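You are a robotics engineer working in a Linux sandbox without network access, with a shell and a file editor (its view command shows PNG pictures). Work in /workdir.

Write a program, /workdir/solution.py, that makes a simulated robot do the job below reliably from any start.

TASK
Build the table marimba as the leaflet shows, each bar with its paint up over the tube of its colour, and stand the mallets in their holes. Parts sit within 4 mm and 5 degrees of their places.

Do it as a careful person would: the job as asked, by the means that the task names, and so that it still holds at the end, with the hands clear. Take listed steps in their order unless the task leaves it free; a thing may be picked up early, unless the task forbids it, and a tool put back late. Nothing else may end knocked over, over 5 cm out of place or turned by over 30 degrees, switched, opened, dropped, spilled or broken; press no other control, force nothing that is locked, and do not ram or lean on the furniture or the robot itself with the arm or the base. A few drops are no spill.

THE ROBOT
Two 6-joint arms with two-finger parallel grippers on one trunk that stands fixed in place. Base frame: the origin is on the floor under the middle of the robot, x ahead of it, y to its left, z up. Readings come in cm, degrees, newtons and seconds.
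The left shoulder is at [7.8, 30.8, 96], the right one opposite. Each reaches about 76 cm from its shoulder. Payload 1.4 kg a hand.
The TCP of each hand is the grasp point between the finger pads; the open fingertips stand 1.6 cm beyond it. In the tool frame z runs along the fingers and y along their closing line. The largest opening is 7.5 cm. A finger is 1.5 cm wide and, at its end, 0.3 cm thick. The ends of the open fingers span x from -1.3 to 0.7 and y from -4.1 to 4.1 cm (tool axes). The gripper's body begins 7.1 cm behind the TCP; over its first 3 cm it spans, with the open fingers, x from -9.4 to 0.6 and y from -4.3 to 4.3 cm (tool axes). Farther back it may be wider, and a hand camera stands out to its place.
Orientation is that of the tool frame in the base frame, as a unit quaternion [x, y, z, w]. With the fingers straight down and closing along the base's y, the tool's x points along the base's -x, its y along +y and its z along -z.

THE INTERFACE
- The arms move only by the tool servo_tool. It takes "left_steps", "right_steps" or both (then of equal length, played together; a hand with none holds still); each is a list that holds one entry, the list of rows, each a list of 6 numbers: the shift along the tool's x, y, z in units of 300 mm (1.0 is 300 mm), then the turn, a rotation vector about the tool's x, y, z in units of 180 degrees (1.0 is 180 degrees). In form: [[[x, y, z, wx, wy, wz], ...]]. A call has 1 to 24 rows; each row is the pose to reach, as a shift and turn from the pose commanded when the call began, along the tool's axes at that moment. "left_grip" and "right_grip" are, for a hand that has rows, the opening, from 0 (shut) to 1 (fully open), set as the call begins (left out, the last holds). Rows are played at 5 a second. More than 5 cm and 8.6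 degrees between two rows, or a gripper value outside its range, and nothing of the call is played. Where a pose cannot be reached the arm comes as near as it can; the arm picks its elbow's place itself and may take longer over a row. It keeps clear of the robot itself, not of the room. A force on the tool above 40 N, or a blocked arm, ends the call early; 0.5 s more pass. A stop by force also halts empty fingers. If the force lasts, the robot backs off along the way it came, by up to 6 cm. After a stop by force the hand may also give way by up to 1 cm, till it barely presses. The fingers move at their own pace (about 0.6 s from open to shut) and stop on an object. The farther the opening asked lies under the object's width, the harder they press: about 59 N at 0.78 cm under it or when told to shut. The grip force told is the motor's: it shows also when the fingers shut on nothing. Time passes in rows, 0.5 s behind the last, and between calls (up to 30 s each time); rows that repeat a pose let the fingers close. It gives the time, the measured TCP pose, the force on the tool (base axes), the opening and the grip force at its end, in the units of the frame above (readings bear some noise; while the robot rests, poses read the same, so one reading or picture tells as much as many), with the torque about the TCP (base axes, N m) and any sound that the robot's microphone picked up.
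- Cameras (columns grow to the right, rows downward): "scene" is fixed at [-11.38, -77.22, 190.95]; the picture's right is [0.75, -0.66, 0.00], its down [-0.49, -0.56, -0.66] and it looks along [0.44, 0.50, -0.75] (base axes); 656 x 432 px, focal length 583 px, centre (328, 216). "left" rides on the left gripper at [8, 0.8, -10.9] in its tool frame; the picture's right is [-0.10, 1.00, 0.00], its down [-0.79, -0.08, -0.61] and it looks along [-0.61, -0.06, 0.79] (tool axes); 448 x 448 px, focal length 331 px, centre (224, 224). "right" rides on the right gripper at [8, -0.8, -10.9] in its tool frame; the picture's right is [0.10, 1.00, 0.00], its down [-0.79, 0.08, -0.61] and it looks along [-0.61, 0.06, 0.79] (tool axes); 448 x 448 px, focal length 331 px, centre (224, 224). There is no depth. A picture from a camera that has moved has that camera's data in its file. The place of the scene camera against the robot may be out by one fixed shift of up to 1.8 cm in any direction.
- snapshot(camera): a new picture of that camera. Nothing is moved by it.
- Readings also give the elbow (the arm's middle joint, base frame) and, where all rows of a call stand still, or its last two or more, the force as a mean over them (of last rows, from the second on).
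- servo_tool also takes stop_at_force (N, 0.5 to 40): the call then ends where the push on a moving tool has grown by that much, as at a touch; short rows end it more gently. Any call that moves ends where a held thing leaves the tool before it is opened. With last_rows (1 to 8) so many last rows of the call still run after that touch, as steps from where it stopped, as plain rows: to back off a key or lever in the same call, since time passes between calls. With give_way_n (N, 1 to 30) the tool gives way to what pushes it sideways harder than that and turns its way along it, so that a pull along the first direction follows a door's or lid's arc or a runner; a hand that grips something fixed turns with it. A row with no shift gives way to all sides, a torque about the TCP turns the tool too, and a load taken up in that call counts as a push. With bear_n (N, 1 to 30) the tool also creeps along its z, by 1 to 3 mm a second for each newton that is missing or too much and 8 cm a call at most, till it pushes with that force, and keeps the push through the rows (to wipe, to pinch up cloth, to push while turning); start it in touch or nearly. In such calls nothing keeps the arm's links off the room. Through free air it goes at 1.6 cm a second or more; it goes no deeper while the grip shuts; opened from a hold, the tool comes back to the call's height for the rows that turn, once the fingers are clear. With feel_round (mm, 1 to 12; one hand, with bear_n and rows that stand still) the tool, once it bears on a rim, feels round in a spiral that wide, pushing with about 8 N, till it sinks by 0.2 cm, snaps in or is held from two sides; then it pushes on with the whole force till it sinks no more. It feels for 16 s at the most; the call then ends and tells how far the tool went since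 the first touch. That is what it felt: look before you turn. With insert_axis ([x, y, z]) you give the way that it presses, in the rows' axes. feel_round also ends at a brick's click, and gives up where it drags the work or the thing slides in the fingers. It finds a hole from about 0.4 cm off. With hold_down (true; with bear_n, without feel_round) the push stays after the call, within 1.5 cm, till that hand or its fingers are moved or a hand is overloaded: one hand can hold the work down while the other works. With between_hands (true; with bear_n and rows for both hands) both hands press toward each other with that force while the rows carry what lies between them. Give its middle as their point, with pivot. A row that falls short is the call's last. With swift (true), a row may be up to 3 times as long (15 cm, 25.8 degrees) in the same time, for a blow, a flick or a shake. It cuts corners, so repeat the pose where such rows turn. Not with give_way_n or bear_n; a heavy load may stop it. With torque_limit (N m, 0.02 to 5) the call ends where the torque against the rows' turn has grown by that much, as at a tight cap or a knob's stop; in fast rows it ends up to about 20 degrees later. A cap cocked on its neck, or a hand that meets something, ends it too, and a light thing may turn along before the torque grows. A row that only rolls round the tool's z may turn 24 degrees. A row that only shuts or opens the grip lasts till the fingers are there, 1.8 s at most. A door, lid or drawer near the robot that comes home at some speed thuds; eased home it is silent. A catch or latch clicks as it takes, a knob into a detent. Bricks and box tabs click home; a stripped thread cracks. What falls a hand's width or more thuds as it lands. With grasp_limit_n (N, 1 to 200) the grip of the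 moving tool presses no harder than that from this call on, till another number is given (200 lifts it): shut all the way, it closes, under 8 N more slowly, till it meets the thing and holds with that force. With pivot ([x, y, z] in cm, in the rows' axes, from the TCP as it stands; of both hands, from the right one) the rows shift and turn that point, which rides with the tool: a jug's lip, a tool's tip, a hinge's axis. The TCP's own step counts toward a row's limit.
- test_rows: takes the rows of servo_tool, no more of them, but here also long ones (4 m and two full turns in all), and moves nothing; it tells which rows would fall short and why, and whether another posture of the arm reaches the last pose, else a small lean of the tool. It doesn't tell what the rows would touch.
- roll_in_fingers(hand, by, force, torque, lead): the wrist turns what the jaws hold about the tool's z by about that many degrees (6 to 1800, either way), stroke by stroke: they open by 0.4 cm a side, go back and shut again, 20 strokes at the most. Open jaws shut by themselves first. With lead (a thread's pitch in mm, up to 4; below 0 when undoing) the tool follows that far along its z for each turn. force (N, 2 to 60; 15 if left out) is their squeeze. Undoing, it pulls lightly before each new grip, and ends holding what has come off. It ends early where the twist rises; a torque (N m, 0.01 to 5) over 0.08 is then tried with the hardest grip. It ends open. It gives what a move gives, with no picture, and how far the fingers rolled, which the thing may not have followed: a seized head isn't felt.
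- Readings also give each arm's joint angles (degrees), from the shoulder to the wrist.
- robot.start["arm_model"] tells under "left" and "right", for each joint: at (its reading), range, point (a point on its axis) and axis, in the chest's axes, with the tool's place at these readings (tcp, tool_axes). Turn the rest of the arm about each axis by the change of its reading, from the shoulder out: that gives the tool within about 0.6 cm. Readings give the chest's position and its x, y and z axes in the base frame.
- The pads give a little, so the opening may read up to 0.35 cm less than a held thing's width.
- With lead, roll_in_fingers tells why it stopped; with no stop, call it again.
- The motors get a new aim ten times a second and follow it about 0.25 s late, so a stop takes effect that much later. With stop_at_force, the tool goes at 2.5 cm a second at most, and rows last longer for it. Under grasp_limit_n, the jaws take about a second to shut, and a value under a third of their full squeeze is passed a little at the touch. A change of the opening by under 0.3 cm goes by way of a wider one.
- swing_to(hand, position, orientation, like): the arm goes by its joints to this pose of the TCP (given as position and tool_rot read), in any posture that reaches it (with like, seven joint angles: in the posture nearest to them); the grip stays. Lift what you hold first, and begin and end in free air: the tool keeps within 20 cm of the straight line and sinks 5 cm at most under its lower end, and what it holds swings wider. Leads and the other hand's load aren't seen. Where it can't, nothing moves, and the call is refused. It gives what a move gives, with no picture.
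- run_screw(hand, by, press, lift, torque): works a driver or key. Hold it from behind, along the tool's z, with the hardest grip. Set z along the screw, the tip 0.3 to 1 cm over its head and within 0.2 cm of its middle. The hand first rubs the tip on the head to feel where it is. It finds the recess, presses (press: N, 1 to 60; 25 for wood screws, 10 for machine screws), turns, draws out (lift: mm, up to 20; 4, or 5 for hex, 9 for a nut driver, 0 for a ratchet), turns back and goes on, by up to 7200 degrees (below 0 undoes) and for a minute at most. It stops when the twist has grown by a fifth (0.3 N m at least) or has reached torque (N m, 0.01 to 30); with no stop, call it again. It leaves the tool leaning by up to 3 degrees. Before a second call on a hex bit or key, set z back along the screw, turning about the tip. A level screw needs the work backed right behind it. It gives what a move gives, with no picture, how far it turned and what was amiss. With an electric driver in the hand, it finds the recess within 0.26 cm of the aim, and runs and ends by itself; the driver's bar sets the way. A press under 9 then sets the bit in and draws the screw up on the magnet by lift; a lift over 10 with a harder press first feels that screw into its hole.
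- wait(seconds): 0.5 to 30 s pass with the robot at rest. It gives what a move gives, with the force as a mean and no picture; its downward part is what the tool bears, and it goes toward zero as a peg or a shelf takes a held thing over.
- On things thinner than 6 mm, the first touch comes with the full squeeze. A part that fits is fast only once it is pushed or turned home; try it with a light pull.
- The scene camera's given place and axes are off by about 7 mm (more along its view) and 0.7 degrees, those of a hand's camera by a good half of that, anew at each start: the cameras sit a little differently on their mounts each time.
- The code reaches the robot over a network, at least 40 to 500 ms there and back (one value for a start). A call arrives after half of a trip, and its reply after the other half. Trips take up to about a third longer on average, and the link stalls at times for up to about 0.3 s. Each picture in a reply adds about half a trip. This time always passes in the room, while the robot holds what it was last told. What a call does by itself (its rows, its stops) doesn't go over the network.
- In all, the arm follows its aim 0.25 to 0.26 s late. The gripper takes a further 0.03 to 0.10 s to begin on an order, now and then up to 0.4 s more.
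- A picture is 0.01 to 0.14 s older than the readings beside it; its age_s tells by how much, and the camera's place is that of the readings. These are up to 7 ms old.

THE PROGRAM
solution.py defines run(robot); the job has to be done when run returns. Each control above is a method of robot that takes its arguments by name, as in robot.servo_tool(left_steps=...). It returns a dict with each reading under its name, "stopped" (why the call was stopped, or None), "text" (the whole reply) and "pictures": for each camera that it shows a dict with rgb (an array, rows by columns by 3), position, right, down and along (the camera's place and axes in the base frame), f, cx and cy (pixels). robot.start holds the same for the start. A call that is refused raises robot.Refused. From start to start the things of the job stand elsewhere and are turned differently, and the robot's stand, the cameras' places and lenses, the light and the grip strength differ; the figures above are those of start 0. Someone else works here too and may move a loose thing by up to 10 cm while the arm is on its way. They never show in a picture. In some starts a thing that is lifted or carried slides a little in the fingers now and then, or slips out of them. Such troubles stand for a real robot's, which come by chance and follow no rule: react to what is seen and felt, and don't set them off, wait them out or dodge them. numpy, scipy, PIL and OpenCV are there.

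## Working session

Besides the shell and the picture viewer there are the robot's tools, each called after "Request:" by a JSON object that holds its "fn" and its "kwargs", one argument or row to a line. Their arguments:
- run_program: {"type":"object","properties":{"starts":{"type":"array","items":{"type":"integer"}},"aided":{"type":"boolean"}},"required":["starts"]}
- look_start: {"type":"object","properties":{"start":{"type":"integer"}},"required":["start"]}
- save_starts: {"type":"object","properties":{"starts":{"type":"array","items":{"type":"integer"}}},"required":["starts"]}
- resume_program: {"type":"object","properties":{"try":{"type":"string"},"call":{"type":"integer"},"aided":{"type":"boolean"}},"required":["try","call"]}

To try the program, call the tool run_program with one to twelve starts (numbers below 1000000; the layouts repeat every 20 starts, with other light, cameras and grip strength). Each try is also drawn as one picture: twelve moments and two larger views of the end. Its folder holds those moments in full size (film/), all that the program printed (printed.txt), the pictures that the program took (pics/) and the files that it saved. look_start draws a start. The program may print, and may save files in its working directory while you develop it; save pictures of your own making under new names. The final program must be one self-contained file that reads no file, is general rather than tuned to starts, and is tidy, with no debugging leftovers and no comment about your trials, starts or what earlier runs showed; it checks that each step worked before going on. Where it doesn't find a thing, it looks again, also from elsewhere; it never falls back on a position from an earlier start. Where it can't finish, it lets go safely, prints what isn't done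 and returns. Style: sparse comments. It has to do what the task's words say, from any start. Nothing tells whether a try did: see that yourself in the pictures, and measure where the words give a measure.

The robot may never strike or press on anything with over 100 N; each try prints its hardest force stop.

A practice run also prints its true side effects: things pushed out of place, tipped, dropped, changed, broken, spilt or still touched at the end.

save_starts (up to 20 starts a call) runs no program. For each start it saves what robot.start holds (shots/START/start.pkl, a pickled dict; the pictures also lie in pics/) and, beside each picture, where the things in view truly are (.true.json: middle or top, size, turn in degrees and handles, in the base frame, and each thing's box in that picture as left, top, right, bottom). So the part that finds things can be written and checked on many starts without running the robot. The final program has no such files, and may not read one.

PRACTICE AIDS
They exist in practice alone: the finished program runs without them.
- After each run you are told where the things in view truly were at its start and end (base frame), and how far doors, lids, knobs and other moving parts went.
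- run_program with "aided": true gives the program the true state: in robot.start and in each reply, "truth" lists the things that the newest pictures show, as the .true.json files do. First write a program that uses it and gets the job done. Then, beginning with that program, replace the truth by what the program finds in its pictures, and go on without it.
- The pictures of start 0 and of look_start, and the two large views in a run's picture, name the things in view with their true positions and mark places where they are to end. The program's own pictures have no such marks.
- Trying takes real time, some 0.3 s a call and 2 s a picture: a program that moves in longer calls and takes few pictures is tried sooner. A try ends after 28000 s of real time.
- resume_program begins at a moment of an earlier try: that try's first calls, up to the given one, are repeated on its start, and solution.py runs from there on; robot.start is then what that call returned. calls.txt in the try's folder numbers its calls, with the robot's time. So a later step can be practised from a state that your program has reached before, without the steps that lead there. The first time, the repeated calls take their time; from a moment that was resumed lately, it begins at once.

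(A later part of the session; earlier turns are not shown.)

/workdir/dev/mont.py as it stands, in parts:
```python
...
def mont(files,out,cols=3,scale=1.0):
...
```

View /workdir/tmp/a.png

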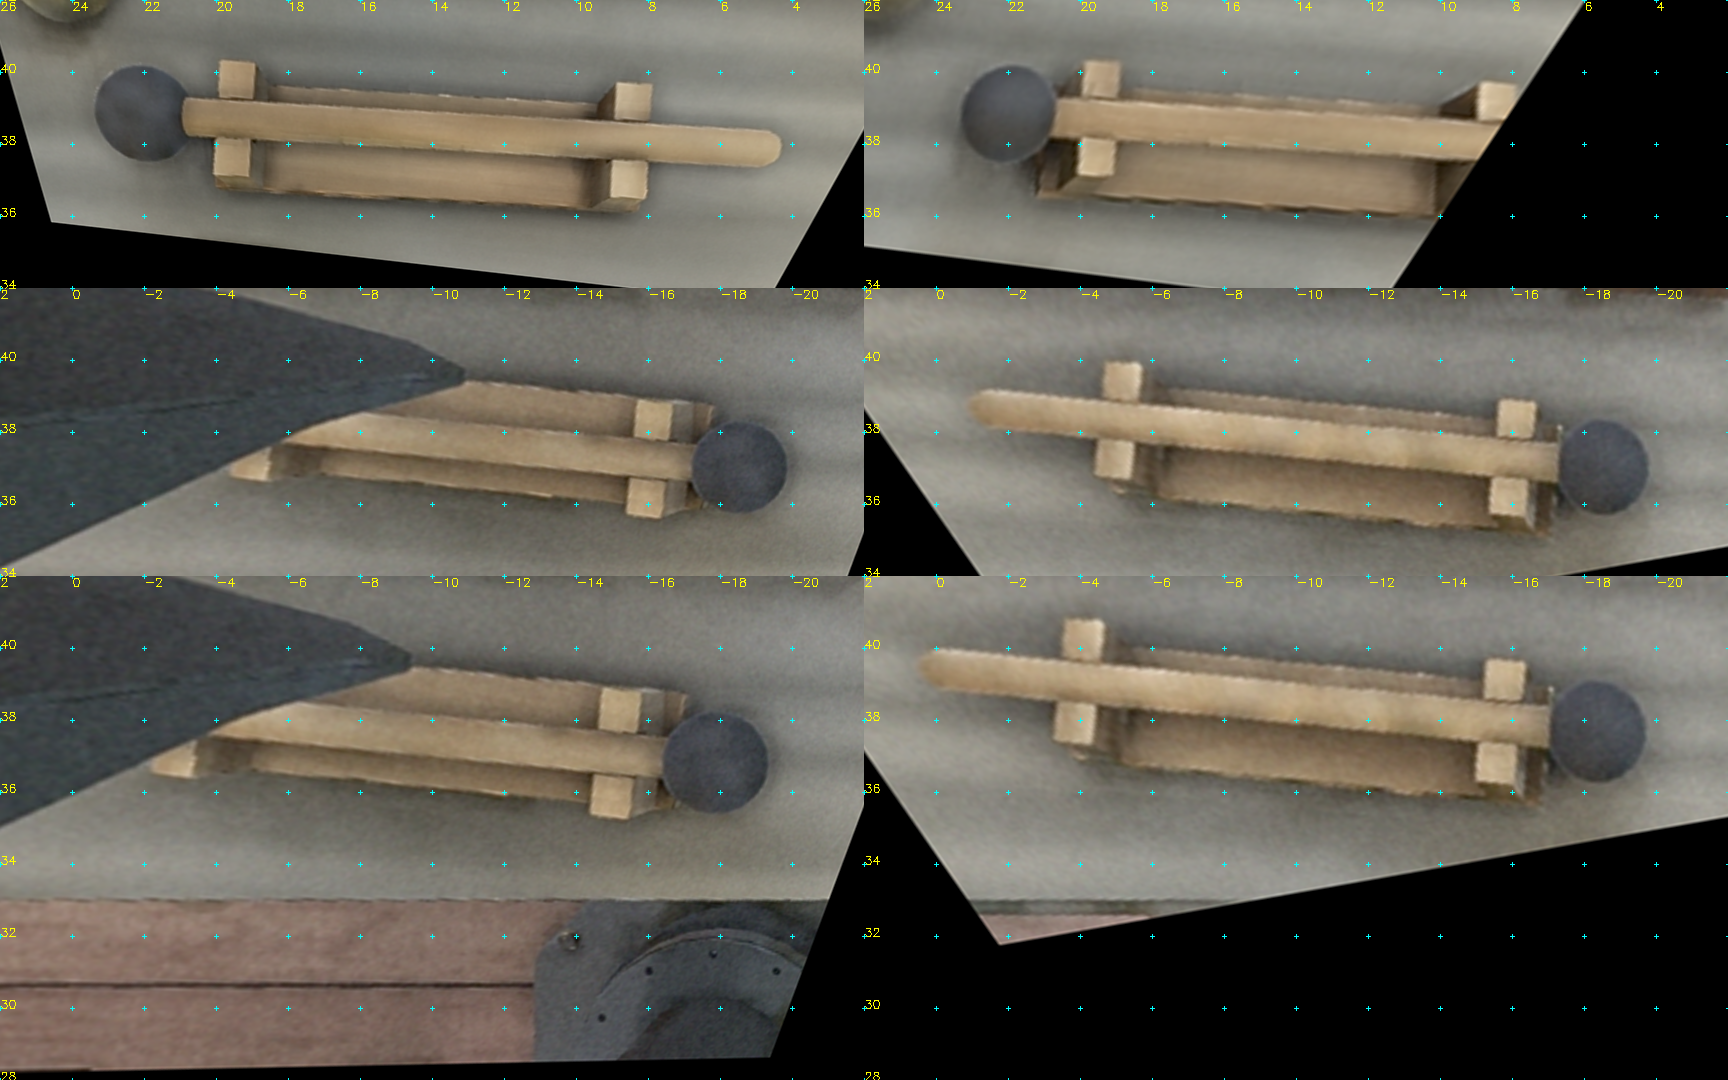

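```bash
cd /workdir; ls; ls dev runs; cat dev/kin.py; cat dev/arm1.py
```

```text
dev
pics
runs
shots
solution.py
start0
tmp
dev:
arm1.py
ba.py
base0.py
base1.py
e1.py
e2.py
e3.py
fit0.py
grid.py
kin.py
mod0.py
mont.py
t1.py
t2.py
t3.py
t4.py
t5.py
t6.py
t7.py
vis0.py

runs:
002_start1
003_start0
004_start0
005_start0
005_start4
005_start7
import numpy as np
from scipy.spatial.transform import Rotation as Rot
DOWN = np.array([[-1., 0, 0], [0, 1, 0], [0, 0, -1]])
def rz(a):
    c, s = np.cos(np.radians(a)), np.sin(np.radians(a)); return np.array([[c, -s, 0], [s, c, 0], [0, 0, 1.]])
def ry(a):
    c, s = np.cos(np.radians(a)), np.sin(np.radians(a)); return np.array([[c, 0, s], [0, 1., 0], [-s, 0, c]])
def rx(a):
    c, s = np.cos(np.radians(a)), np.sin(np.radians(a)); return np.array([[1., 0, 0], [0, c, -s], [0, s, c]])
def down(yaw=0., pitch=0.):
    return rz(yaw) @ ry(-pitch) @ DOWN
UPPER, FORE, LINK, HAND = 26.4, 25.22, 7.4, np.array([4.4, 0, 16.63])
def ik(side, p, R):
    """side +1 left. returns (yaw, shoulder, elbow bend, wrist pitch, wrist yaw, roll, reach)"""
    w = np.asarray(p, float) - R @ HAND - [6, 30 * side, 96]
    phi = np.degrees(np.arctan2(w[1], w[0]))
    Q = rz(-phi) @ R
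    z = Q[:, 2]
    q5 = np.degrees(np.arcsin(np.clip(z[1], -1, 1)))
    a = np.degrees(np.arctan2(z[0], z[2])) % 360
    M = (ry(a - 180) @ rx(q5)).T @ Q @ DOWN.T
    roll = np.degrees(np.arctan2(M[1, 0], M[0, 0]))
    r = np.hypot(w[0], w[1]) - 2 - LINK * np.sin(np.radians(a)); h = w[2] - LINK * np.cos(np.radians(a))
    d = np.hypot(r, h)
    bend = np.degrees(np.arccos(np.clip((d * d - UPPER**2 - FORE**2) / (2 * UPPER * FORE), -1, 1)))
    q1 = np.degrees(np.arctan2(r, h) - np.arctan2(FORE * np.sin(np.radians(bend)), UPPER + FORE * np.cos(np.radians(bend))))
    q3 = bend + 13.77
    return np.array([phi, q1, q3, a - q1 - q3, q5, roll, d])
def margin(side, p, R):
    q = ik(side, p, R)
    return min(5 * (UPPER + FORE - q[6]), 88 - abs(q[3]), 88 - abs(q[4]), 118 - abs(q[5]), 118 - q[1], 175 - q[2])
def fk(side, q):
    """q = (yaw, shoulder, elbow, wrist pitch, wrist yaw, roll) -> p, R, joint points, joint axes"""
    A = rz(q[0]); b = np.array([6, 30 * side, 96.]); s = b + 2 * A[:, 0]
    e = s + UPPER * (A @ ry(q[1]))[:, 2]; k = e + FORE * (A @ ry(q[1] + q[2] - 13.77))[:, 2]
    B = A @ ry(q[1] + q[2] + q[3] - 180); w = k - LINK * B[:, 2]
    C = B @ rx(q[4]); R = C @ rz(q[5]) @ DOWN
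    return w + R @ HAND, R, np.array([b, s, e, k, w, w]), np.array([A[:, 2], A[:, 1], A[:, 1], A[:, 1], B[:, 0], C[:, 2]])
def jac(side, q):
    p, R, P, A = fk(side, q)
    return np.r_[np.cross(A, p - P).T * np.pi / 180, A.T]
import time, pickle
LOG = []
class Arm:
    def __init__(s, robot, name):
        s.robot, s.name, s.side = robot, name, 1 if name == 'left' else -1
        s.read(robot.start)
        s.cp, s.cR = s.p.copy(), s.R.copy()
    def read(s, r):
        s.r = r
        s.p = np.array(r[s.name + '_position'], float)
        s.R = Rot.from_quat(r[s.name + '_tool_rot']).as_matrix()
        s.f = np.array(r[s.name + '_force'], float)
        s.w = r[s.name + '_width']
        s.q = r[s.name + '_joint angles']
    def rows(s, poses):
        return [list(map(float, np.r_[s.cR.T @ (p - s.cp) / 30, Rot.from_matrix(s.cR.T @ R).as_rotvec() / np.pi])) for p, R in poses]
    def play(s, poses, **kw):
        kw = {(s.name + '_grip' if k == 'grip' else k): v for k, v in kw.items()}
        t0 = time.time()
        m = min(margin(s.side, p, R) for p, R in poses)
        if m < 0: print('MARGIN', m)
        r = s.robot.servo_tool(**{s.name + '_steps': [s.rows(poses)]}, **kw)
        s.read(r)
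        s.cp, s.cR = poses[-1][0].copy(), poses[-1][1].copy()
        e = Rot.from_matrix(s.R @ s.cR.T).as_rotvec(degrees=True)
        print(f"{s.name} t={r['t']} real={time.time()-t0:.1f} cmd={s.cp.round(2)} err={(s.p-s.cp).round(2)} rot={e.round(2)} f={s.f} w={s.w} g={r[s.name+'_gripper_force']} stop={r['stopped']}")
        for l in r['text'].split('\n'):
            if not (l.startswith(('t:', 'left_', 'right_', 'chest')) or 'joints allow' in l): print('   >>', l)
        return r
    def go(s, p, R=None, step=4., turn=7., hold=0, **kw):
        p = np.array(p, float); R = s.cR if R is None else R
        rv = Rot.from_matrix(s.cR.T @ R).as_rotvec()
        n = max(1, int(np.ceil(max(np.linalg.norm(p - s.cp) / step, np.degrees(np.linalg.norm(rv)) / turn))))
        poses = [(s.cp + (p - s.cp) * k / n, s.cR @ Rot.from_rotvec(rv * k / n).as_matrix()) for k in range(1, n + 1)]
        poses += [poses[-1]] * hold
        for i in range(0, len(poses), 24):
            r = s.play(poses[i:i + 24], **kw)
        return r
    def snap(s, tag='', cam=None):
        r = s.robot.snapshot(camera=cam or s.name)
        LOG.append(dict(tag=tag, cam=cam or s.name, pic=r['pictures'][cam or s.name], truth=r.get('truth'), p=s.p, R=s.R, q=s.q, w=s.w))
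        print('snap', len(LOG) - 1, tag)
        return r
    def visit(s, p, yaw=0., tilt=0., tag=''):
        while margin(s.side, p, down(yaw, tilt)) < 4 and tilt < 90: tilt += 1
        print('visit', p, yaw, tilt)
        s.go(p, down(yaw, tilt), hold=1); s.snap(tag)
def dump():
    pickle.dump(LOG, open('log.pkl', 'wb'))
```

```bash
cd /workdir; cat dev/vis0.py; cat dev/mod0.py; cat dev/mont.py
```

```text
import numpy as np, cv2
from scipy.spatial.transform import Rotation as Rot
from kin import *

def pose(R=None, p=(0, 0, 0)):
    T = np.eye(4); T[:3, :3] = np.eye(3) if R is None else R; T[:3, 3] = p; return T
def inv(T): return pose(T[:3, :3].T, -T[:3, :3].T @ T[:3, 3])
def app(T, X): return np.asarray(X, float) @ T[:3, :3].T + T[:3, 3]
def twist(x, about):
    Q = Rot.from_rotvec(x[3:]).as_matrix(); return pose(Q, about - Q @ about + x[:3])

class Model:
    def __init__(s): s.X, s.D, s.tag, s.solids, s.rods, s.balls = [], [], [], [], [], []
    def line(s, a, b, tag='', step=.25, n=None):
        a, b = np.array(a, float), np.array(b, float)
        n = n or max(1, int(round(np.linalg.norm(b - a) / step)))
        for k in range(n):
            s.X.append(a + (b - a) * (k + .5) / n); s.D.append((b - a) / n); s.tag.append(tag)
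    def loop(s, P, tag='', step=.25, n=None):
        for a, b in zip(P, np.roll(P, -1, 0)): s.line(a, b, tag, step, n)
    def circle(s, c, r, tag='', n=32):
        for a in np.arange(n) * 2 * np.pi / n:
            s.X.append(np.array(c) + r * np.array([np.cos(a), np.sin(a), 0])); s.D.append(r * 2 * np.pi / n * np.array([-np.sin(a), np.cos(a), 0])); s.tag.append(tag)
    def prism(s, xy, z0, z1, tag='', n=None, edges=True):
        lo, hi = np.c_[xy, np.full(len(xy), z0)], np.c_[xy, np.full(len(xy), z1)]
        s.solid(np.r_[lo, hi])
        if edges:
            s.loop(lo, tag + '.lo', n=n and n[0]); s.loop(hi, tag + '.hi', n=n and n[0])
            for a, b in zip(lo, hi): s.line(a, b, tag + '.up', n=n and n[1])
    def box(s, x0, x1, y0, y1, z0, z1, tag='', n=None, edges=True):
        s.prism(np.array([[x0, y0], [x1, y0], [x1, y1], [x0, y1]]), z0, z1, tag, n, edges)
    def solid(s, V):
        from scipy.spatial import ConvexHull
        s.solids.append(np.unique(ConvexHull(V).equations.round(6), axis=0))
    def rod(s, xy, z0, z1, r, tag='', n=6, solid=False):
        s.rods.append((np.array([*xy, z0]), np.array([*xy, z1]), r, tag, n))
        if solid:
            a = np.arange(16) * np.pi / 8
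            s.prism(np.c_[np.cos(a), np.sin(a)] * r * .985 + xy, z0, z1, edges=False)
    def done(s):
        s.X, s.D, s.tag = np.array(s.X).reshape(-1, 3), np.array(s.D).reshape(-1, 3), np.array(s.tag); return s
    def points(s, eye):
        X, D, tag = [s.X], [s.D], [s.tag]
        for a, b, r, t, n in s.rods:
            v = (eye - a)[:2]; d = np.linalg.norm(v); v = v / d; c = min(r / d, 1); w = np.array([-v[1], v[0]])
            for sg in (1, -1):
                o = np.r_[r * (c * v + sg * np.sqrt(1 - c * c) * w), 0]
                X.append(a + o + (b - a) * ((np.arange(n) + .5) / n)[:, None]); D.append(np.tile((b - a) / n * sg, (n, 1))); tag.append([t] * n)
        for c, r, t in s.balls:
            v = eye - c; d = np.linalg.norm(v); v /= d; u = np.cross(v, [.3, .5, .81]); u /= np.linalg.norm(u); w = np.cross(v, u)
            a = np.arange(32)[:, None] * np.pi / 16; rr = r * np.sqrt(1 - (r / d) ** 2)
            X.append(c + v * r * r / d + rr * (np.cos(a) * u + np.sin(a) * w)); D.append(rr * np.pi / 16 * (np.cos(a) * w - np.sin(a) * u)); tag.append([t] * 32)
        return np.concatenate(X), np.concatenate(D), np.concatenate(tag)

def hidden(eye, X, solids, skin=.03):
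    out = np.zeros(len(X), bool); V = X - eye
    for E in solids:
        a = -(E[:, :3] @ eye + E[:, 3] + skin); b = V @ E[:, :3].T
        t = a / np.where(np.abs(b) < 1e-9, 1e-9, b)
        out |= np.maximum(np.where(b < 0, t, 0).max(1), 0) < np.where(b >= 0, t, 1).min(1).clip(max=1)
    return out

class View:
    def __init__(s, pic):
        s.rgb = pic['rgb']; s.f = pic['f']; s.c = np.array([pic['cx'], pic['cy']]) - .5
        R = Rot.from_matrix(np.c_[pic['right'], pic['down'], pic['along']]).as_matrix()
        s.T0 = pose(R, pic['position']); s.T = s.T0.copy()
        s.raw = cv2.GaussianBlur(s.rgb.astype(np.float32) + 25, (0, 0), .6); s.im = np.log(s.raw)
        s.mask = np.ones(s.rgb.shape[:2], bool); s.k1 = 0.
    def proj(s, X):
        Y = app(inv(s.T), X); u = Y[..., :2] / np.maximum(Y[..., 2:], 1e-3)
        return u * (1 + s.k1 * (u * u).sum(-1, keepdims=True).clip(max=2)) * s.f + s.c, Y[..., 2]
    def select(s, parts, k):
        m, T = parts[k]; X, D, tag = m.points(app(inv(T), s.T[:3, 3])); W = app(T, X)
        u, z = s.proj(W); d = s.proj(W + D @ T[:3, :3].T * .01)[0] - u; ln = np.linalg.norm(d, axis=1) * 100
        h, w = s.mask.shape; ok = (z > 2) & (u[:, 0] > 3) & (u[:, 0] < w - 4) & (u[:, 1] > 3) & (u[:, 1] < h - 4) & (ln > 1e-3)
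        i = np.nonzero(ok)[0]; i = i[s.mask[u[i, 1].round().astype(int), u[i, 0].round().astype(int)]]
        for mm, TT in parts:
            Ti = inv(TT); i = i[~hidden(app(Ti, s.T[:3, 3]), app(Ti, W[i]), mm.solids)]
        t = d[i] / np.linalg.norm(d[i], axis=1)[:, None]
        return dict(i=i, X=X[i], u=u[i], n=np.c_[t[:, 1], -t[:, 0]], w=np.minimum(ln[i] / 4, 1), tag=tag[i])
    def profile(s, u, n, r):
        k = np.arange(-r - .5, r + .6, .5); t = np.c_[-n[:, 1], n[:, 0]]; S = 0
        for o in (-1.2, 0, 1.2):
            P = ((u + o * t)[:, None] + k[:, None] * n[:, None]).astype(np.float32)
            S = S + cv2.remap(s.raw, P[..., 0], P[..., 1], cv2.INTER_LINEAR, borderMode=cv2.BORDER_REPLICATE) / 3
        G = (S[:, 2:] - S[:, :-2]) / S.mean(1, keepdims=True); g = G.mean(2)
        return k[1:-1], np.sqrt(g * g + 4 * ((G - g[..., None]) ** 2).mean(2))
    def match(s, u, n, r):
        k, g = s.profile(u, n, r)
        pk = np.zeros_like(g); pk[:, 1:-1] = np.where((g[:, 1:-1] >= g[:, 2:]) & (g[:, 1:-1] > g[:, :-2]), g[:, 1:-1], 0)
        j = (np.minimum(pk, .15 + .2 * pk) * np.exp(-.5 * (k / (.7 * r)) ** 2)).argmax(1).clip(1, len(k) - 2); a = np.arange(len(u))
        l, m, h = g[a, j - 1], g[a, j], g[a, j + 1]
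        return k[j] + .25 * ((l - h) / np.minimum(l - 2 * m + h, -1e-6)).clip(-1, 1), pk[a, j]
    def oriented(s):
        if not hasattr(s, 'ori'):
            gx, gy = cv2.Sobel(s.im, cv2.CV_32F, 1, 0) / 8, cv2.Sobel(s.im, cv2.CV_32F, 0, 1) / 8; s.ori = []
            for a in np.arange(8) * np.pi / 8:
                def mag(G): g = G.mean(2); return np.sqrt(g * g + 4 * ((G - g[..., None]) ** 2).mean(2))
                e = np.maximum(mag(gx * np.cos(a) + gy * np.sin(a)) - 1.2 * mag(gy * np.cos(a) - gx * np.sin(a)), 0)
                e = cv2.GaussianBlur(cv2.dilate((np.minimum(e, .08) / .08 * s.mask).astype(np.float32), np.ones((3, 3))), (0, 0), 1.2)
                e = (e - cv2.GaussianBlur(e, (0, 0), 8)) * s.mask
                s.ori.append(np.pad(e, 100))
            s.ori = np.array(s.ori)
        return s.ori

def draw(v, parts, s=2, gamma=.75, flip=True):
    im = cv2.resize((255 * (v.rgb / 255.) ** gamma).astype(np.uint8), None, fx=s, fy=s, interpolation=cv2.INTER_CUBIC)
    for k in range(len(parts)):
        for u in v.select(parts, k)['u']:
            x, y = ((u + .5) * s - .5).round().astype(int); im[y, x] = (0, 255, 0); im[y, x + 1] = (0, 255, 0)
    return im[::-1, ::-1].copy() if flip else im
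from vis0 import *
FP=dict(pitch=4.4,zs=9.2,ts=.9,ws=2.9,rh=1.63,H=11.,th=2.,Y=21.,wL=7.67,wR=5.67,dL=5.47,dR=3.47,dy=20.,dr=.3,dh=1.0,rm=.55,
 fx=-6.4,fs=-.05,ft=1.,fz0=7.2,fz1=10.2,dz=8.7,dw=1.5,dv=.8,dp=4.4,bw=4.,b0=.5,b1=1.5)
def frame(P):
    globals().update(P); m=Model(); yi=Y-th
    m.box(-wL,wL,yi,Y,0,H,'endL',(30,30)); m.box(-wR,wR,-Y,-yi,0,H,'endR',(24,30))
    m.box(-ws,ws,-yi,yi,zs-ts,zs,'shelf',(80,2)); m.box(-bw,bw,-yi,yi,b0,b1,'base',(80,2))
    m.prism(np.array([[fx-fs*yi,-yi],[fx-fs*yi+ft,-yi],[fx+fs*yi+ft,yi],[fx+fs*yi,yi]]),fz0,fz1,'front',(80,8))
    for i in range(8):
        m.circle((0,(3.5-i)*pitch,zs),P[f'rh{i}'],'hole'); y=(3.5-i)*dp
        m.loop(np.array([[fx+fs*(y+a),y+a,dz+b] for a,b in((dw,0),(0,dv),(-dw,0),(0,-dv))]),'dia',n=5)
    for s,d in((1,dL),(-1,dR)):
        m.circle((0,s*dy,H),rm,'mh',16)
        for x in(d,-d): m.rod((x,s*dy),H+.1,H+dh,dr,'dowel',4)
    return m.done()
FP.update(bw=5.,b0=0.,b1=1.2,ts=1.0)
FP.update(rl=21.3,rw=.7,rz1=1.4,ry=20.1,rr=.38,fl=17.6,fw=.6,fh=1.6,pp=4.42,pr=.15,ph=3.4,
  tr=1.95,tb=1.5,ti=1.2,tc=1.0,bx=1.8,bt=1.2,bp=2.2,bq=1.75,bh=.3,bn=.276)
def rail(P):
    globals().update(P); m=Model()
    m.box(-rw,rw,-rl,rl,0,rz1,'rail',(60,4)); m.box(-fw,fw,-fl,fl,rz1,fh,edges=False)
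    m.loop(np.array([[-fw,-fl,fh],[fw,-fl,fh],[fw,fl,fh],[-fw,fl,fh]]),'felt',n=30)
    for s in(1,-1): m.circle((0,s*ry,rz1),rr,'rh',16)
    for i in range(8): m.rod((0,(3.5-i)*pp),fh+.1,ph,pr,'pin',5)
    return m.done()
TH=dict(red=7.9,orange=7.0,yellow=6.2,green=5.9,teal=5.2,blue=4.7,purple=4.2,white=3.9)
for c in TH: FP['h'+c]=TH[c]
def tube(P,c):
    globals().update(P); m=Model(); h=P['h'+c]; tb=P['tb'+c]; ti=P['ti'+c]; tc=P['tc'+c]
    m.circle((0,0,h),tr,'rim'); m.circle((0,0,h),ti,'bore'); m.circle((0,0,h-tc),tr,'collar'); m.circle((0,0,0),tb,'foot')
    m.rod((0,0),h-tc,h,tr,'cs',4,True); m.rod((0,0),0,h-tc,tb,'ts',10,True)
    return m.done()
def bar(P,c):
    globals().update(P); m=Model(); l=(19-.8*list(TH).index(c))/2
    m.box(-bx,bx,-l,l,0,bt,'bar',(24,3))
    for s in(1,-1):
        m.line((-bq,s*(l-bp),bt),(bq,s*(l-bp),bt),'paint',n=12); m.circle((0,s*2*l*bn,bt),bh,'bh',12)
    return m.done()
FP.update({'pitch': 4.4, 'zs': 9.334, 'ts': 0.926, 'ws': 2.808, 'H': 11.019, 'th': 1.983, 'wL': 7.616, 'wR': 5.636, 'dL': 5.475, 'dR': 3.483, 'dr': 0.289, 'rm': 0.532, 'fx': -6.382, 'ft': 0.939, 'fz0': 7.27, 'fz1': 10.312, 'dz': 8.667, 'dw': 1.563, 'dv': 0.995, 'bw': 4.961, 'b1': 1.354, 'rz1': 1.5, 'ry': 20.049, 'rr': 0.306, 'fl': 17.95, 'fw': 0.55, 'fh': 1.712, 'tc': 1.346,'bt': 1.15, 'bp': 2.414, 'bh': 0.238})
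for i,c in enumerate(TH): FP.update({f'rh{i}':1.72-.05*i,'tb'+c:1.62-.05*i,'ti'+c:1.35-.05*i,'tc'+c:1.35})
def scene(P,S):
    return [(frame(P) if k[0]=='frame' else rail(P) if k[0]=='rail' else tube(P,k[1]) if k[0]=='tube' else bar(P,k[1]), pose(rz(v[2]),[v[0],v[1],74.3])) for k,v in S.items()]
S0={('frame',0):[63.3,-.7,-9],('rail',0):[44.7,-1.2,-4],('rail',1):[49.2,-1,0],('tube','red'):[45,32.7,0],('tube','orange'):[44,25.2,0],('tube','yellow'):[44,-38.4,0],('tube','green'):[42.5,48.1,0],('tube','teal'):[38.6,-26.9,0],('tube','blue'):[39.2,30.8,0],
('bar','red'):[64.4,35.8,2],('bar','orange'):[72.7,-38,9],('bar','yellow'):[50.6,35.3,1],('bar','green'):[72.1,34,-10],('bar','teal'):[50.4,-34.3,3]}
def coarse(v,parts,r=40,rolls=(-4,-2,0,2,4)):
    O=v.oriented(); sel=[v.select(parts,k) for k in range(len(parts))]
    u=np.concatenate([s['u'] for s in sel]);n=np.concatenate([s['n'] for s in sel]);w=np.concatenate([s['w'] for s in sel])
    if len(u)<30: return 0
    best=(-1e9,)
    for a in rolls:
        Q=rz(a)[:2,:2]; uu=((u-v.c)@Q.T+v.c).round().astype(int).clip(-50,500)+100; nn=n@Q.T
        b=(np.arctan2(nn[:,1],nn[:,0])/np.pi*8).round().astype(int)%8; S=np.zeros((2*r+1,2*r+1),np.float32)
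        for (x,y),bb,ww in zip(uu,b,w): S+=ww*O[bb,y-r:y+r+1,x-r:x+r+1]
        y,x=np.unravel_index(S.argmax(),S.shape); best=max(best,(S.max(),a,x-r,y-r))
    s,a,x,y=best; W=np.concatenate([app(T,q['X']) for (m,T),q in zip(parts,sel)])
    ok,rv,tv=cv2.solvePnP(W,(u-v.c)@rz(a)[:2,:2].T+v.c+[x,y],np.array([[v.f,0,v.c[0]],[0,v.f,v.c[1]],[0,0,1]]),None,Rot.from_matrix(inv(v.T)[:3,:3]).as_rotvec(),inv(v.T)[:3,3].copy(),True)
    v.T=inv(pose(Rot.from_rotvec(rv.ravel()).as_matrix(),tv.ravel())); return best
def err(v,p):
    D=v.T@inv(v.T0); return np.r_[app(D,p)-p,Rot.from_matrix(D[:3,:3]).as_rotvec(degrees=True)]
def refine(v,parts,p,radii=(8,6,4,3,2,2),e0=np.zeros(6),sig=np.array([.5,.5,.5,3,3,3])):
    for r in radii:
        sel=[v.select(parts,k) for k in range(len(parts))]
        W=np.concatenate([app(T,q['X']) for (m,T),q in zip(parts,sel)]); u=np.concatenate([s['u'] for s in sel]);n=np.concatenate([s['n'] for s in sel]);w=np.concatenate([s['w'] for s in sel])
        if len(u)<30: return 0,0
        d,g=v.match(u,n,r); w=w*np.minimum(g/.1,1); T=v.T.copy(); J=[]
        for k in range(6):
            x=np.zeros(6); x[k]=1e-3 if k<3 else np.radians(1e-3); v.T=twist(x,p)@T; J.append(((v.proj(W)[0]-u)*n).sum(1)*1e3)
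        v.T=T; J=np.array(J).T; x=np.zeros(6); e=err(v,p)-e0
        for it in range(6):
            ww=w/(1+((d-J@x)/(r/4))**2)**2
            x=np.linalg.solve(J.T@(J*ww[:,None])+np.diag(1/sig**2),J.T@(ww*d)-e/sig**2)
        v.T=twist(np.r_[x[:3],np.radians(x[3:])],p)@T
    return round(w.sum()),round((w*(abs(d-J@x)<.8)).sum()/w.sum(),2)
def masks(L):
    M={}
    for c in('left','right'):
        A=np.array([l['pic']['rgb'].max(2) for l in L if l['cam']==c]); m=(np.percentile(A,85,axis=0)<105).astype(np.uint8); m[:160]=0
        M[c]=cv2.dilate(cv2.morphologyEx(m,cv2.MORPH_OPEN,np.ones((3,3))),np.ones((11,11)))==0
    return M
import sys
from PIL import Image, ImageDraw
def mont(files,out,cols=3,scale=1.0):
    ims=[Image.open(f).convert('RGB') if isinstance(f,str) else Image.fromarray(f) for f in files]
    ims=[i.resize((int(i.width*scale),int(i.height*scale)),Image.LANCZOS) for i in ims]
    w=max(i.width for i in ims);h=max(i.height for i in ims)
    W=Image.new('RGB',(w*cols,h*((len(ims)+cols-1)//cols)))
    for k,i in enumerate(ims):
        if isinstance(files[k],str): ImageDraw.Draw(i).text((3,3),files[k].split('/')[-1],fill=(255,255,0))
        W.paste(i,((k%cols)*w,(k//cols)*h))
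    W.save(out)
if __name__=='__main__':
    mont(sys.argv[4:],sys.argv[1],int(sys.argv[2]),float(sys.argv[3]))
```

View /workdir/start0/pics/000_scene.png

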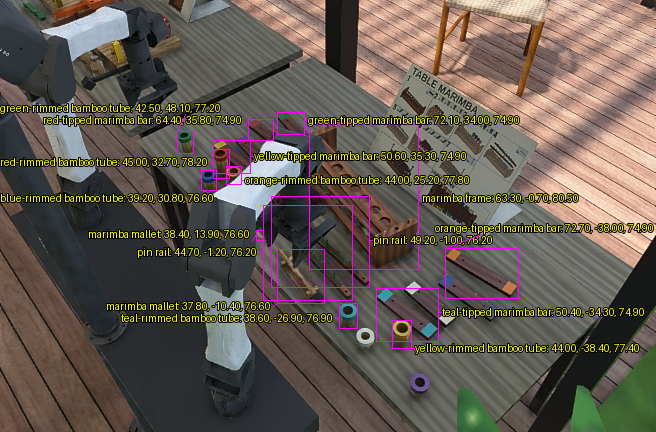

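```bash
cd /workdir/dev; cat > v1.py <<'E'
import pickle,numpy as np,sys
from mont import mont
L=pickle.load(open('../runs/004_start0/log.pkl','rb'))
for i,l in enumerate(L): print(i,l['tag'],l['cam'],l['p'].round(0),end=' | ')
mont([L[i]['pic']['rgb'][::-1,::-1].copy() for i in range(0,67,6)],'../tmp/a.png',4,1)
E
python v1.py; cat ba.py | head -80; cat ../shots/0/pics/*right.true.json | head -60; ls ../shots/0 ../shots/0/pics
```

```text
0  right [ 37. -20. 100.] | 1  right [ 51. -20. 102.] | 2 leaf right [ 68. -22. 100.] | 3 leaf right [ 74. -24.  98.] | 4 leaf right [ 75. -24. 102.] | 5 leaf right [ 73. -14. 105.] | 6 leaf right [ 71.  -4. 104.] | 7 leaf right [ 70.  -4. 100.] | 8 leaf right [ 73. -14.  99.] | 9 r right [ 68. -17.  93.] | 10 r right [ 68. -10.  94.] | 11 r right [66. -2. 93.] | 12 r right [ 62. -20.  93.] | 13 r right [ 62. -22.  92.] | 14 r right [ 64. -18.  92.] | 15 r right [ 62. -16.  91.] | 16 r right [ 58. -16.  91.] | 17 r right [58. -4. 92.] | 18 r right [ 55. -10.  97.] | 19 r right [ 50. -10.  99.] | 20 r right [50. -5. 90.] | 21 r right [ 53. -15.  87.] | 22 r right [ 53. -15.  86.] | 23 r right [53. -7. 87.] | 24 r right [52. -1. 86.] | 25 r right [ 52. -16.  87.] | 26 r right [ 45. -19.  87.] | 27 r right [ 45. -11.  86.] | 28 r right [ 43. -17.  87.] | 29 r right [ 45. -28.  87.] | 30 r right [ 49. -40.  88.] | 31 r right [ 44. -36.  95.] | 32 r right [ 56. -36.  88.] | 33 r right [ 63. -36.  85.] | 34 r right [ 60. -36.  96.] | 35 r right [ 71. -38.  86.] | 36 r right [ 50. -36.  99.] | 37  right [ 30. -47. 101.] | 38  left [ 37.  30. 100.] | 39  left [ 52.  20. 102.] | 40 leaf left [ 68.  10. 101.] | 41 leaf left [ 72.   6. 105.] | 42 leaf left [71.  4. 99.] | 43 l left [68. 17. 92.] | 44 l left [68.  9. 94.] | 45 l left [66.  2. 93.]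 | 46 l left [62. 20. 91.] | 47 l left [63. 22. 93.] | 48 l left [66. 18. 93.] | 49 l left [62. 16. 92.] | 50 l left [60. 16. 91.] | 51 l left [58.  4. 93.] | 52 l left [55. 10. 97.] | 53 l left [50. 10. 99.] | 54 l left [50.  4. 90.] | 55 l left [54. 16. 86.] | 56 l left [50. 16. 83.] | 57 l left [50.  8. 82.] | 58 l left [42. 14. 83.] | 59 l left [42. 28. 87.] | 60 l left [46. 38. 87.] | 61 l left [55. 36. 88.] | 62 l left [62. 35. 83.] | 63 l left [60. 35. 90.] | 64 l left [70. 35. 80.] | 65 l left [50. 34. 94.] | 66  left [31. 45. 98.] | 67 scene scene [ 30. -47. 101.] | from mod0 import *
import pickle, sys
from mont import mont
np.set_printoptions(suppress=True,precision=2,linewidth=200)
L=pickle.load(open('../runs/004_start0/log.pkl','rb')); M=masks(L); C=pickle.load(open('../tmp/cams.pkl','rb'))
V={}
for i,(T,q) in C.items():
    if q[0]>200: v=View(L[i]['pic']); v.mask=M[L[i]['cam']]; v.T=T; V[i]=v
P=dict(FP); S={k:list(v) for k,v in S0.items()}; S2=[63,-1.1,-10]
for k,v in S.items(): P.update({(k,j):v[j] for j in range(3)})
P.update({('f2',j):S2[j] for j in range(3)}); P['f']=331.4; P['k1']=0.
P0=dict(P)
free=[k for k in P if k not in('Y','b0','hpurple','hwhite','f','k1','rh','tb','ti','tc') and not(type(k)==tuple and k[0][0]=='tube' and k[1]==2)]
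def build(P):
    G={k:v for k,v in P.items() if type(k)==str and k not in('f',)}
    a=scene(G,{k:[P[k,j] for j in range(3)] for k in S}); b=list(a); b[0]=(a[0][0],pose(rz(P['f2',2]),[P['f2',0],P['f2',1],74.3])); return a,b
for r in (6,5,4,3,2,2):
    B=build(P); Bs=[build({**P,k:P[k]+1e-3}) for k in free]; n=len(free); H=np.zeros((n,n)); b=np.zeros(n); back={}; stat={}
    for i,v in V.items():
        v.f,v.k1=P['f'],P['k1']; parts=B[i>=22]; refine(v,parts,L[i]['p'],(r,),sig=np.array([3,3,3,20,20,20.]))
        sel=[v.select(parts,k) for k in range(len(parts))]
        def world(parts): return np.concatenate([app(T,m.points(app(inv(T),v.T[:3,3]))[0][q['i']]) for (m,T),q in zip(parts,sel) if len(q['i'])])
        W=world(parts); u,nn,w,tag=[np.concatenate([s[a] for s in sel]) for a in('u','n','w','tag')]
        d,g=v.match(u,nn,r); w=w*np.minimum(g/.1,1)/(1+(d/(r/4))**2)**2
        for t in set(tag): stat.setdefault(t,[]).extend(zip(d[tag==t],g[tag==t]))
        J=[]
        for k,Bk in zip(free,Bs):
            v.f,v.k1=P['f']+1e-3*(k=='f'),P['k1']+1e-3*(k=='k1'); J.append(((v.proj(world(Bk[i>=22]))[0]-u)*nn).sum(1)*1e3)
        v.f,v.k1=P['f'],P['k1']; T=v.T.copy(); K=[]
        for k in range(6):
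            x=np.zeros(6); x[k]=1e-4; v.T=twist(x,L[i]['p'])@T; K.append(((v.proj(W)[0]-u)*nn).sum(1)*1e4)
        v.T=T; J=np.array(J).T; K=np.array(K).T; A=np.linalg.inv(K.T@(K*w[:,None])+np.eye(6)*.1); JK=J.T@(K*w[:,None])
        H+=J.T@(J*w[:,None])-JK@A@JK.T; b+=J.T@(w*d)-JK@A@K.T@(w*d); back[i]=(A,JK,K.T@(w*d))
    pri=np.array([(400 if k[1]<2 else 4) if type(k)==tuple else .01 if k=='f' else 1 for k in free])
    x=np.linalg.solve(H+np.diag(pri),b-pri*np.array([P[k]-P0[k] for k in free]))
    for k,xx in zip(free,x): P[k]+=xx
    for i,(A,JK,kb) in back.items(): V[i].T=twist(A@(kb-JK.T@x),L[i]['p'])@V[i].T
print({k:round(float(v),3) for k,v in P.items() if type(k)==str}); print({k:[round(float(P[k,j]),2) for j in range(3)] for k in list(S)+['f2']})
print(' '.join(f"{t}:{np.median(np.abs(np.array(s)[:,0])):.2f}/{np.median(np.array(s)[:,1]):.2f}" for t,s in sorted(stat.items())))
pickle.dump((P,{i:v.T for i,v in V.items()}),open('../tmp/ba.pkl','wb'))
B=build(P); #(V[i],B[i>=22],2)[300:] for i in (27,57,59,46)],'../tmp/a.png',2,1)
{"time_s": 0.0, "things": [{"name": "marimba frame", "centre": [63.3, -0.7, 80.5], "size": [42.0, 15.3, 12.4], "yaw": -99.0, "tilt": 0, "foot_top_z": [74.3, 86.7], "box": [150, 249, 448, 413]}, {"name": "pin rail", "centre": [44.7, -1.2, 76.2], "size": [42.6, 1.4, 3.9], "yaw": -94.0, "tilt": 0, "foot_top_z": [74.3, 78.2], "box": [164, 178, 448, 254]}, {"name": "marimba mallet", "centre": [38.4, 13.9, 76.6], "size": [2.5, 2.4, 18.8], "yaw": -3.0, "tilt": 90, "foot_top_z": [75.0, 78.1], "box": [391, 183, 448, 203]}, {"name": "pin rail", "centre": [49.2, -1.0, 76.2], "size": [42.6, 1.4, 3.9], "yaw": -90.0, "tilt": 0, "foot_top_z": [74.3, 78.2], "box": [163, 215, 448, 273]}, {"name": "marimba mallet", "centre": [37.8, -10.4, 76.6], "size": [2.5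, 2.4, 18.8], "yaw": -5.0, "tilt": 90, "foot_top_z": [75.0, 78.1], "box": [190, 138, 347, 189]}, {"name": "red-rimmed bamboo tube", "centre": [45.0, 32.7, 78.2], "size": [3.9, 3.9, 7.9], "yaw": -89.0, "tilt": 0, "foot_top_z": [74.3, 82.2]}, {"name": "red-tipped marimba bar", "centre": [64.4, 35.8, 74.9], "size": [3.6, 19.0, 1.2], "yaw": 2.0, "tilt": 0, "foot_top_z": [74.3, 75.5], "box": [434, 319, 448, 338]}, {"name": "orange-rimmed bamboo tube", "centre": [44.0, 25.2, 77.8], "size": [3.9, 3.9, 7.0], "yaw": -90.0, "tilt": 0, "foot_top_z": [74.3, 81.3]}, {"name": "orange-tipped marimba bar", "centre": [72.7, -38.0, 74.9], "size": [3.6, 18.2, 1.2], "yaw": 9.0, "tilt": 0, "foot_top_z": [74.3, 75.5], "box": [112, 305, 122, 324]}, {"name": "yellow-rimmed bamboo tube", "centre": [44.0, -38.4, 77.4], "size": [3.9, 3.9, 6.2], "yaw": -90.0, "tilt": 0, "foot_top_z": [74.3, 80.5], "box": [0, 157, 50, 209]}, {"name": "yellow-tipped marimba bar", "centre": [50.6, 35.3, 74.9], "size": [3.6, 17.4, 1.2], "yaw": 1.0, "tilt": 0, "foot_top_z": [74.3, 75.5]}, {"name": "green-rimmed bamboo tube", "centre": [42.5, 48.1, 77.2], "size": [3.9, 3.9, 5.9], "yaw": -69.0, "tilt": 0, "foot_top_z": [74.3, 80.2]}, {"name": "green-tipped marimba bar", "centre": [72.1, 34.0, 74.9], "size": [3.6, 16.6, 1.2], "yaw": -10.0, "tilt": 0, "foot_top_z": [74.3, 75.5]}, {"name": "teal-rimmed bamboo tube", "centre": [38.6, -26.9, 76.9], "size": [3.9, 3.9, 5.2], "yaw": -80.0, "tilt": 0, "foot_top_z": [74.3, 79.5], "box": [99, 131, 142, 179]}, {"name": "teal-tipped marimba bar", "centre": [50.4, -34.3, 74.9], "size": [3.6, 15.8, 1.2], "yaw": 3.0, "tilt": 0, "foot_top_z": [74.3, 75.5], "box": [12, 199, 135, 234]}, {"name": "blue-rimmed bamboo tube", "centre": [39.2, 30.8, 76.6], "size": [3.9, 3.9, 4.7], "yaw": -90.0,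 "tilt": 0, "foot_top_z": [74.3, 79.0]}]}../shots/0:
pics
start.pkl

../shots/0/pics:
000_left.json
000_left.png
000_left.true.json
000_right.json
000_right.png
000_right.true.json
000_scene.json
000_scene.png
000_scene.true.json
```

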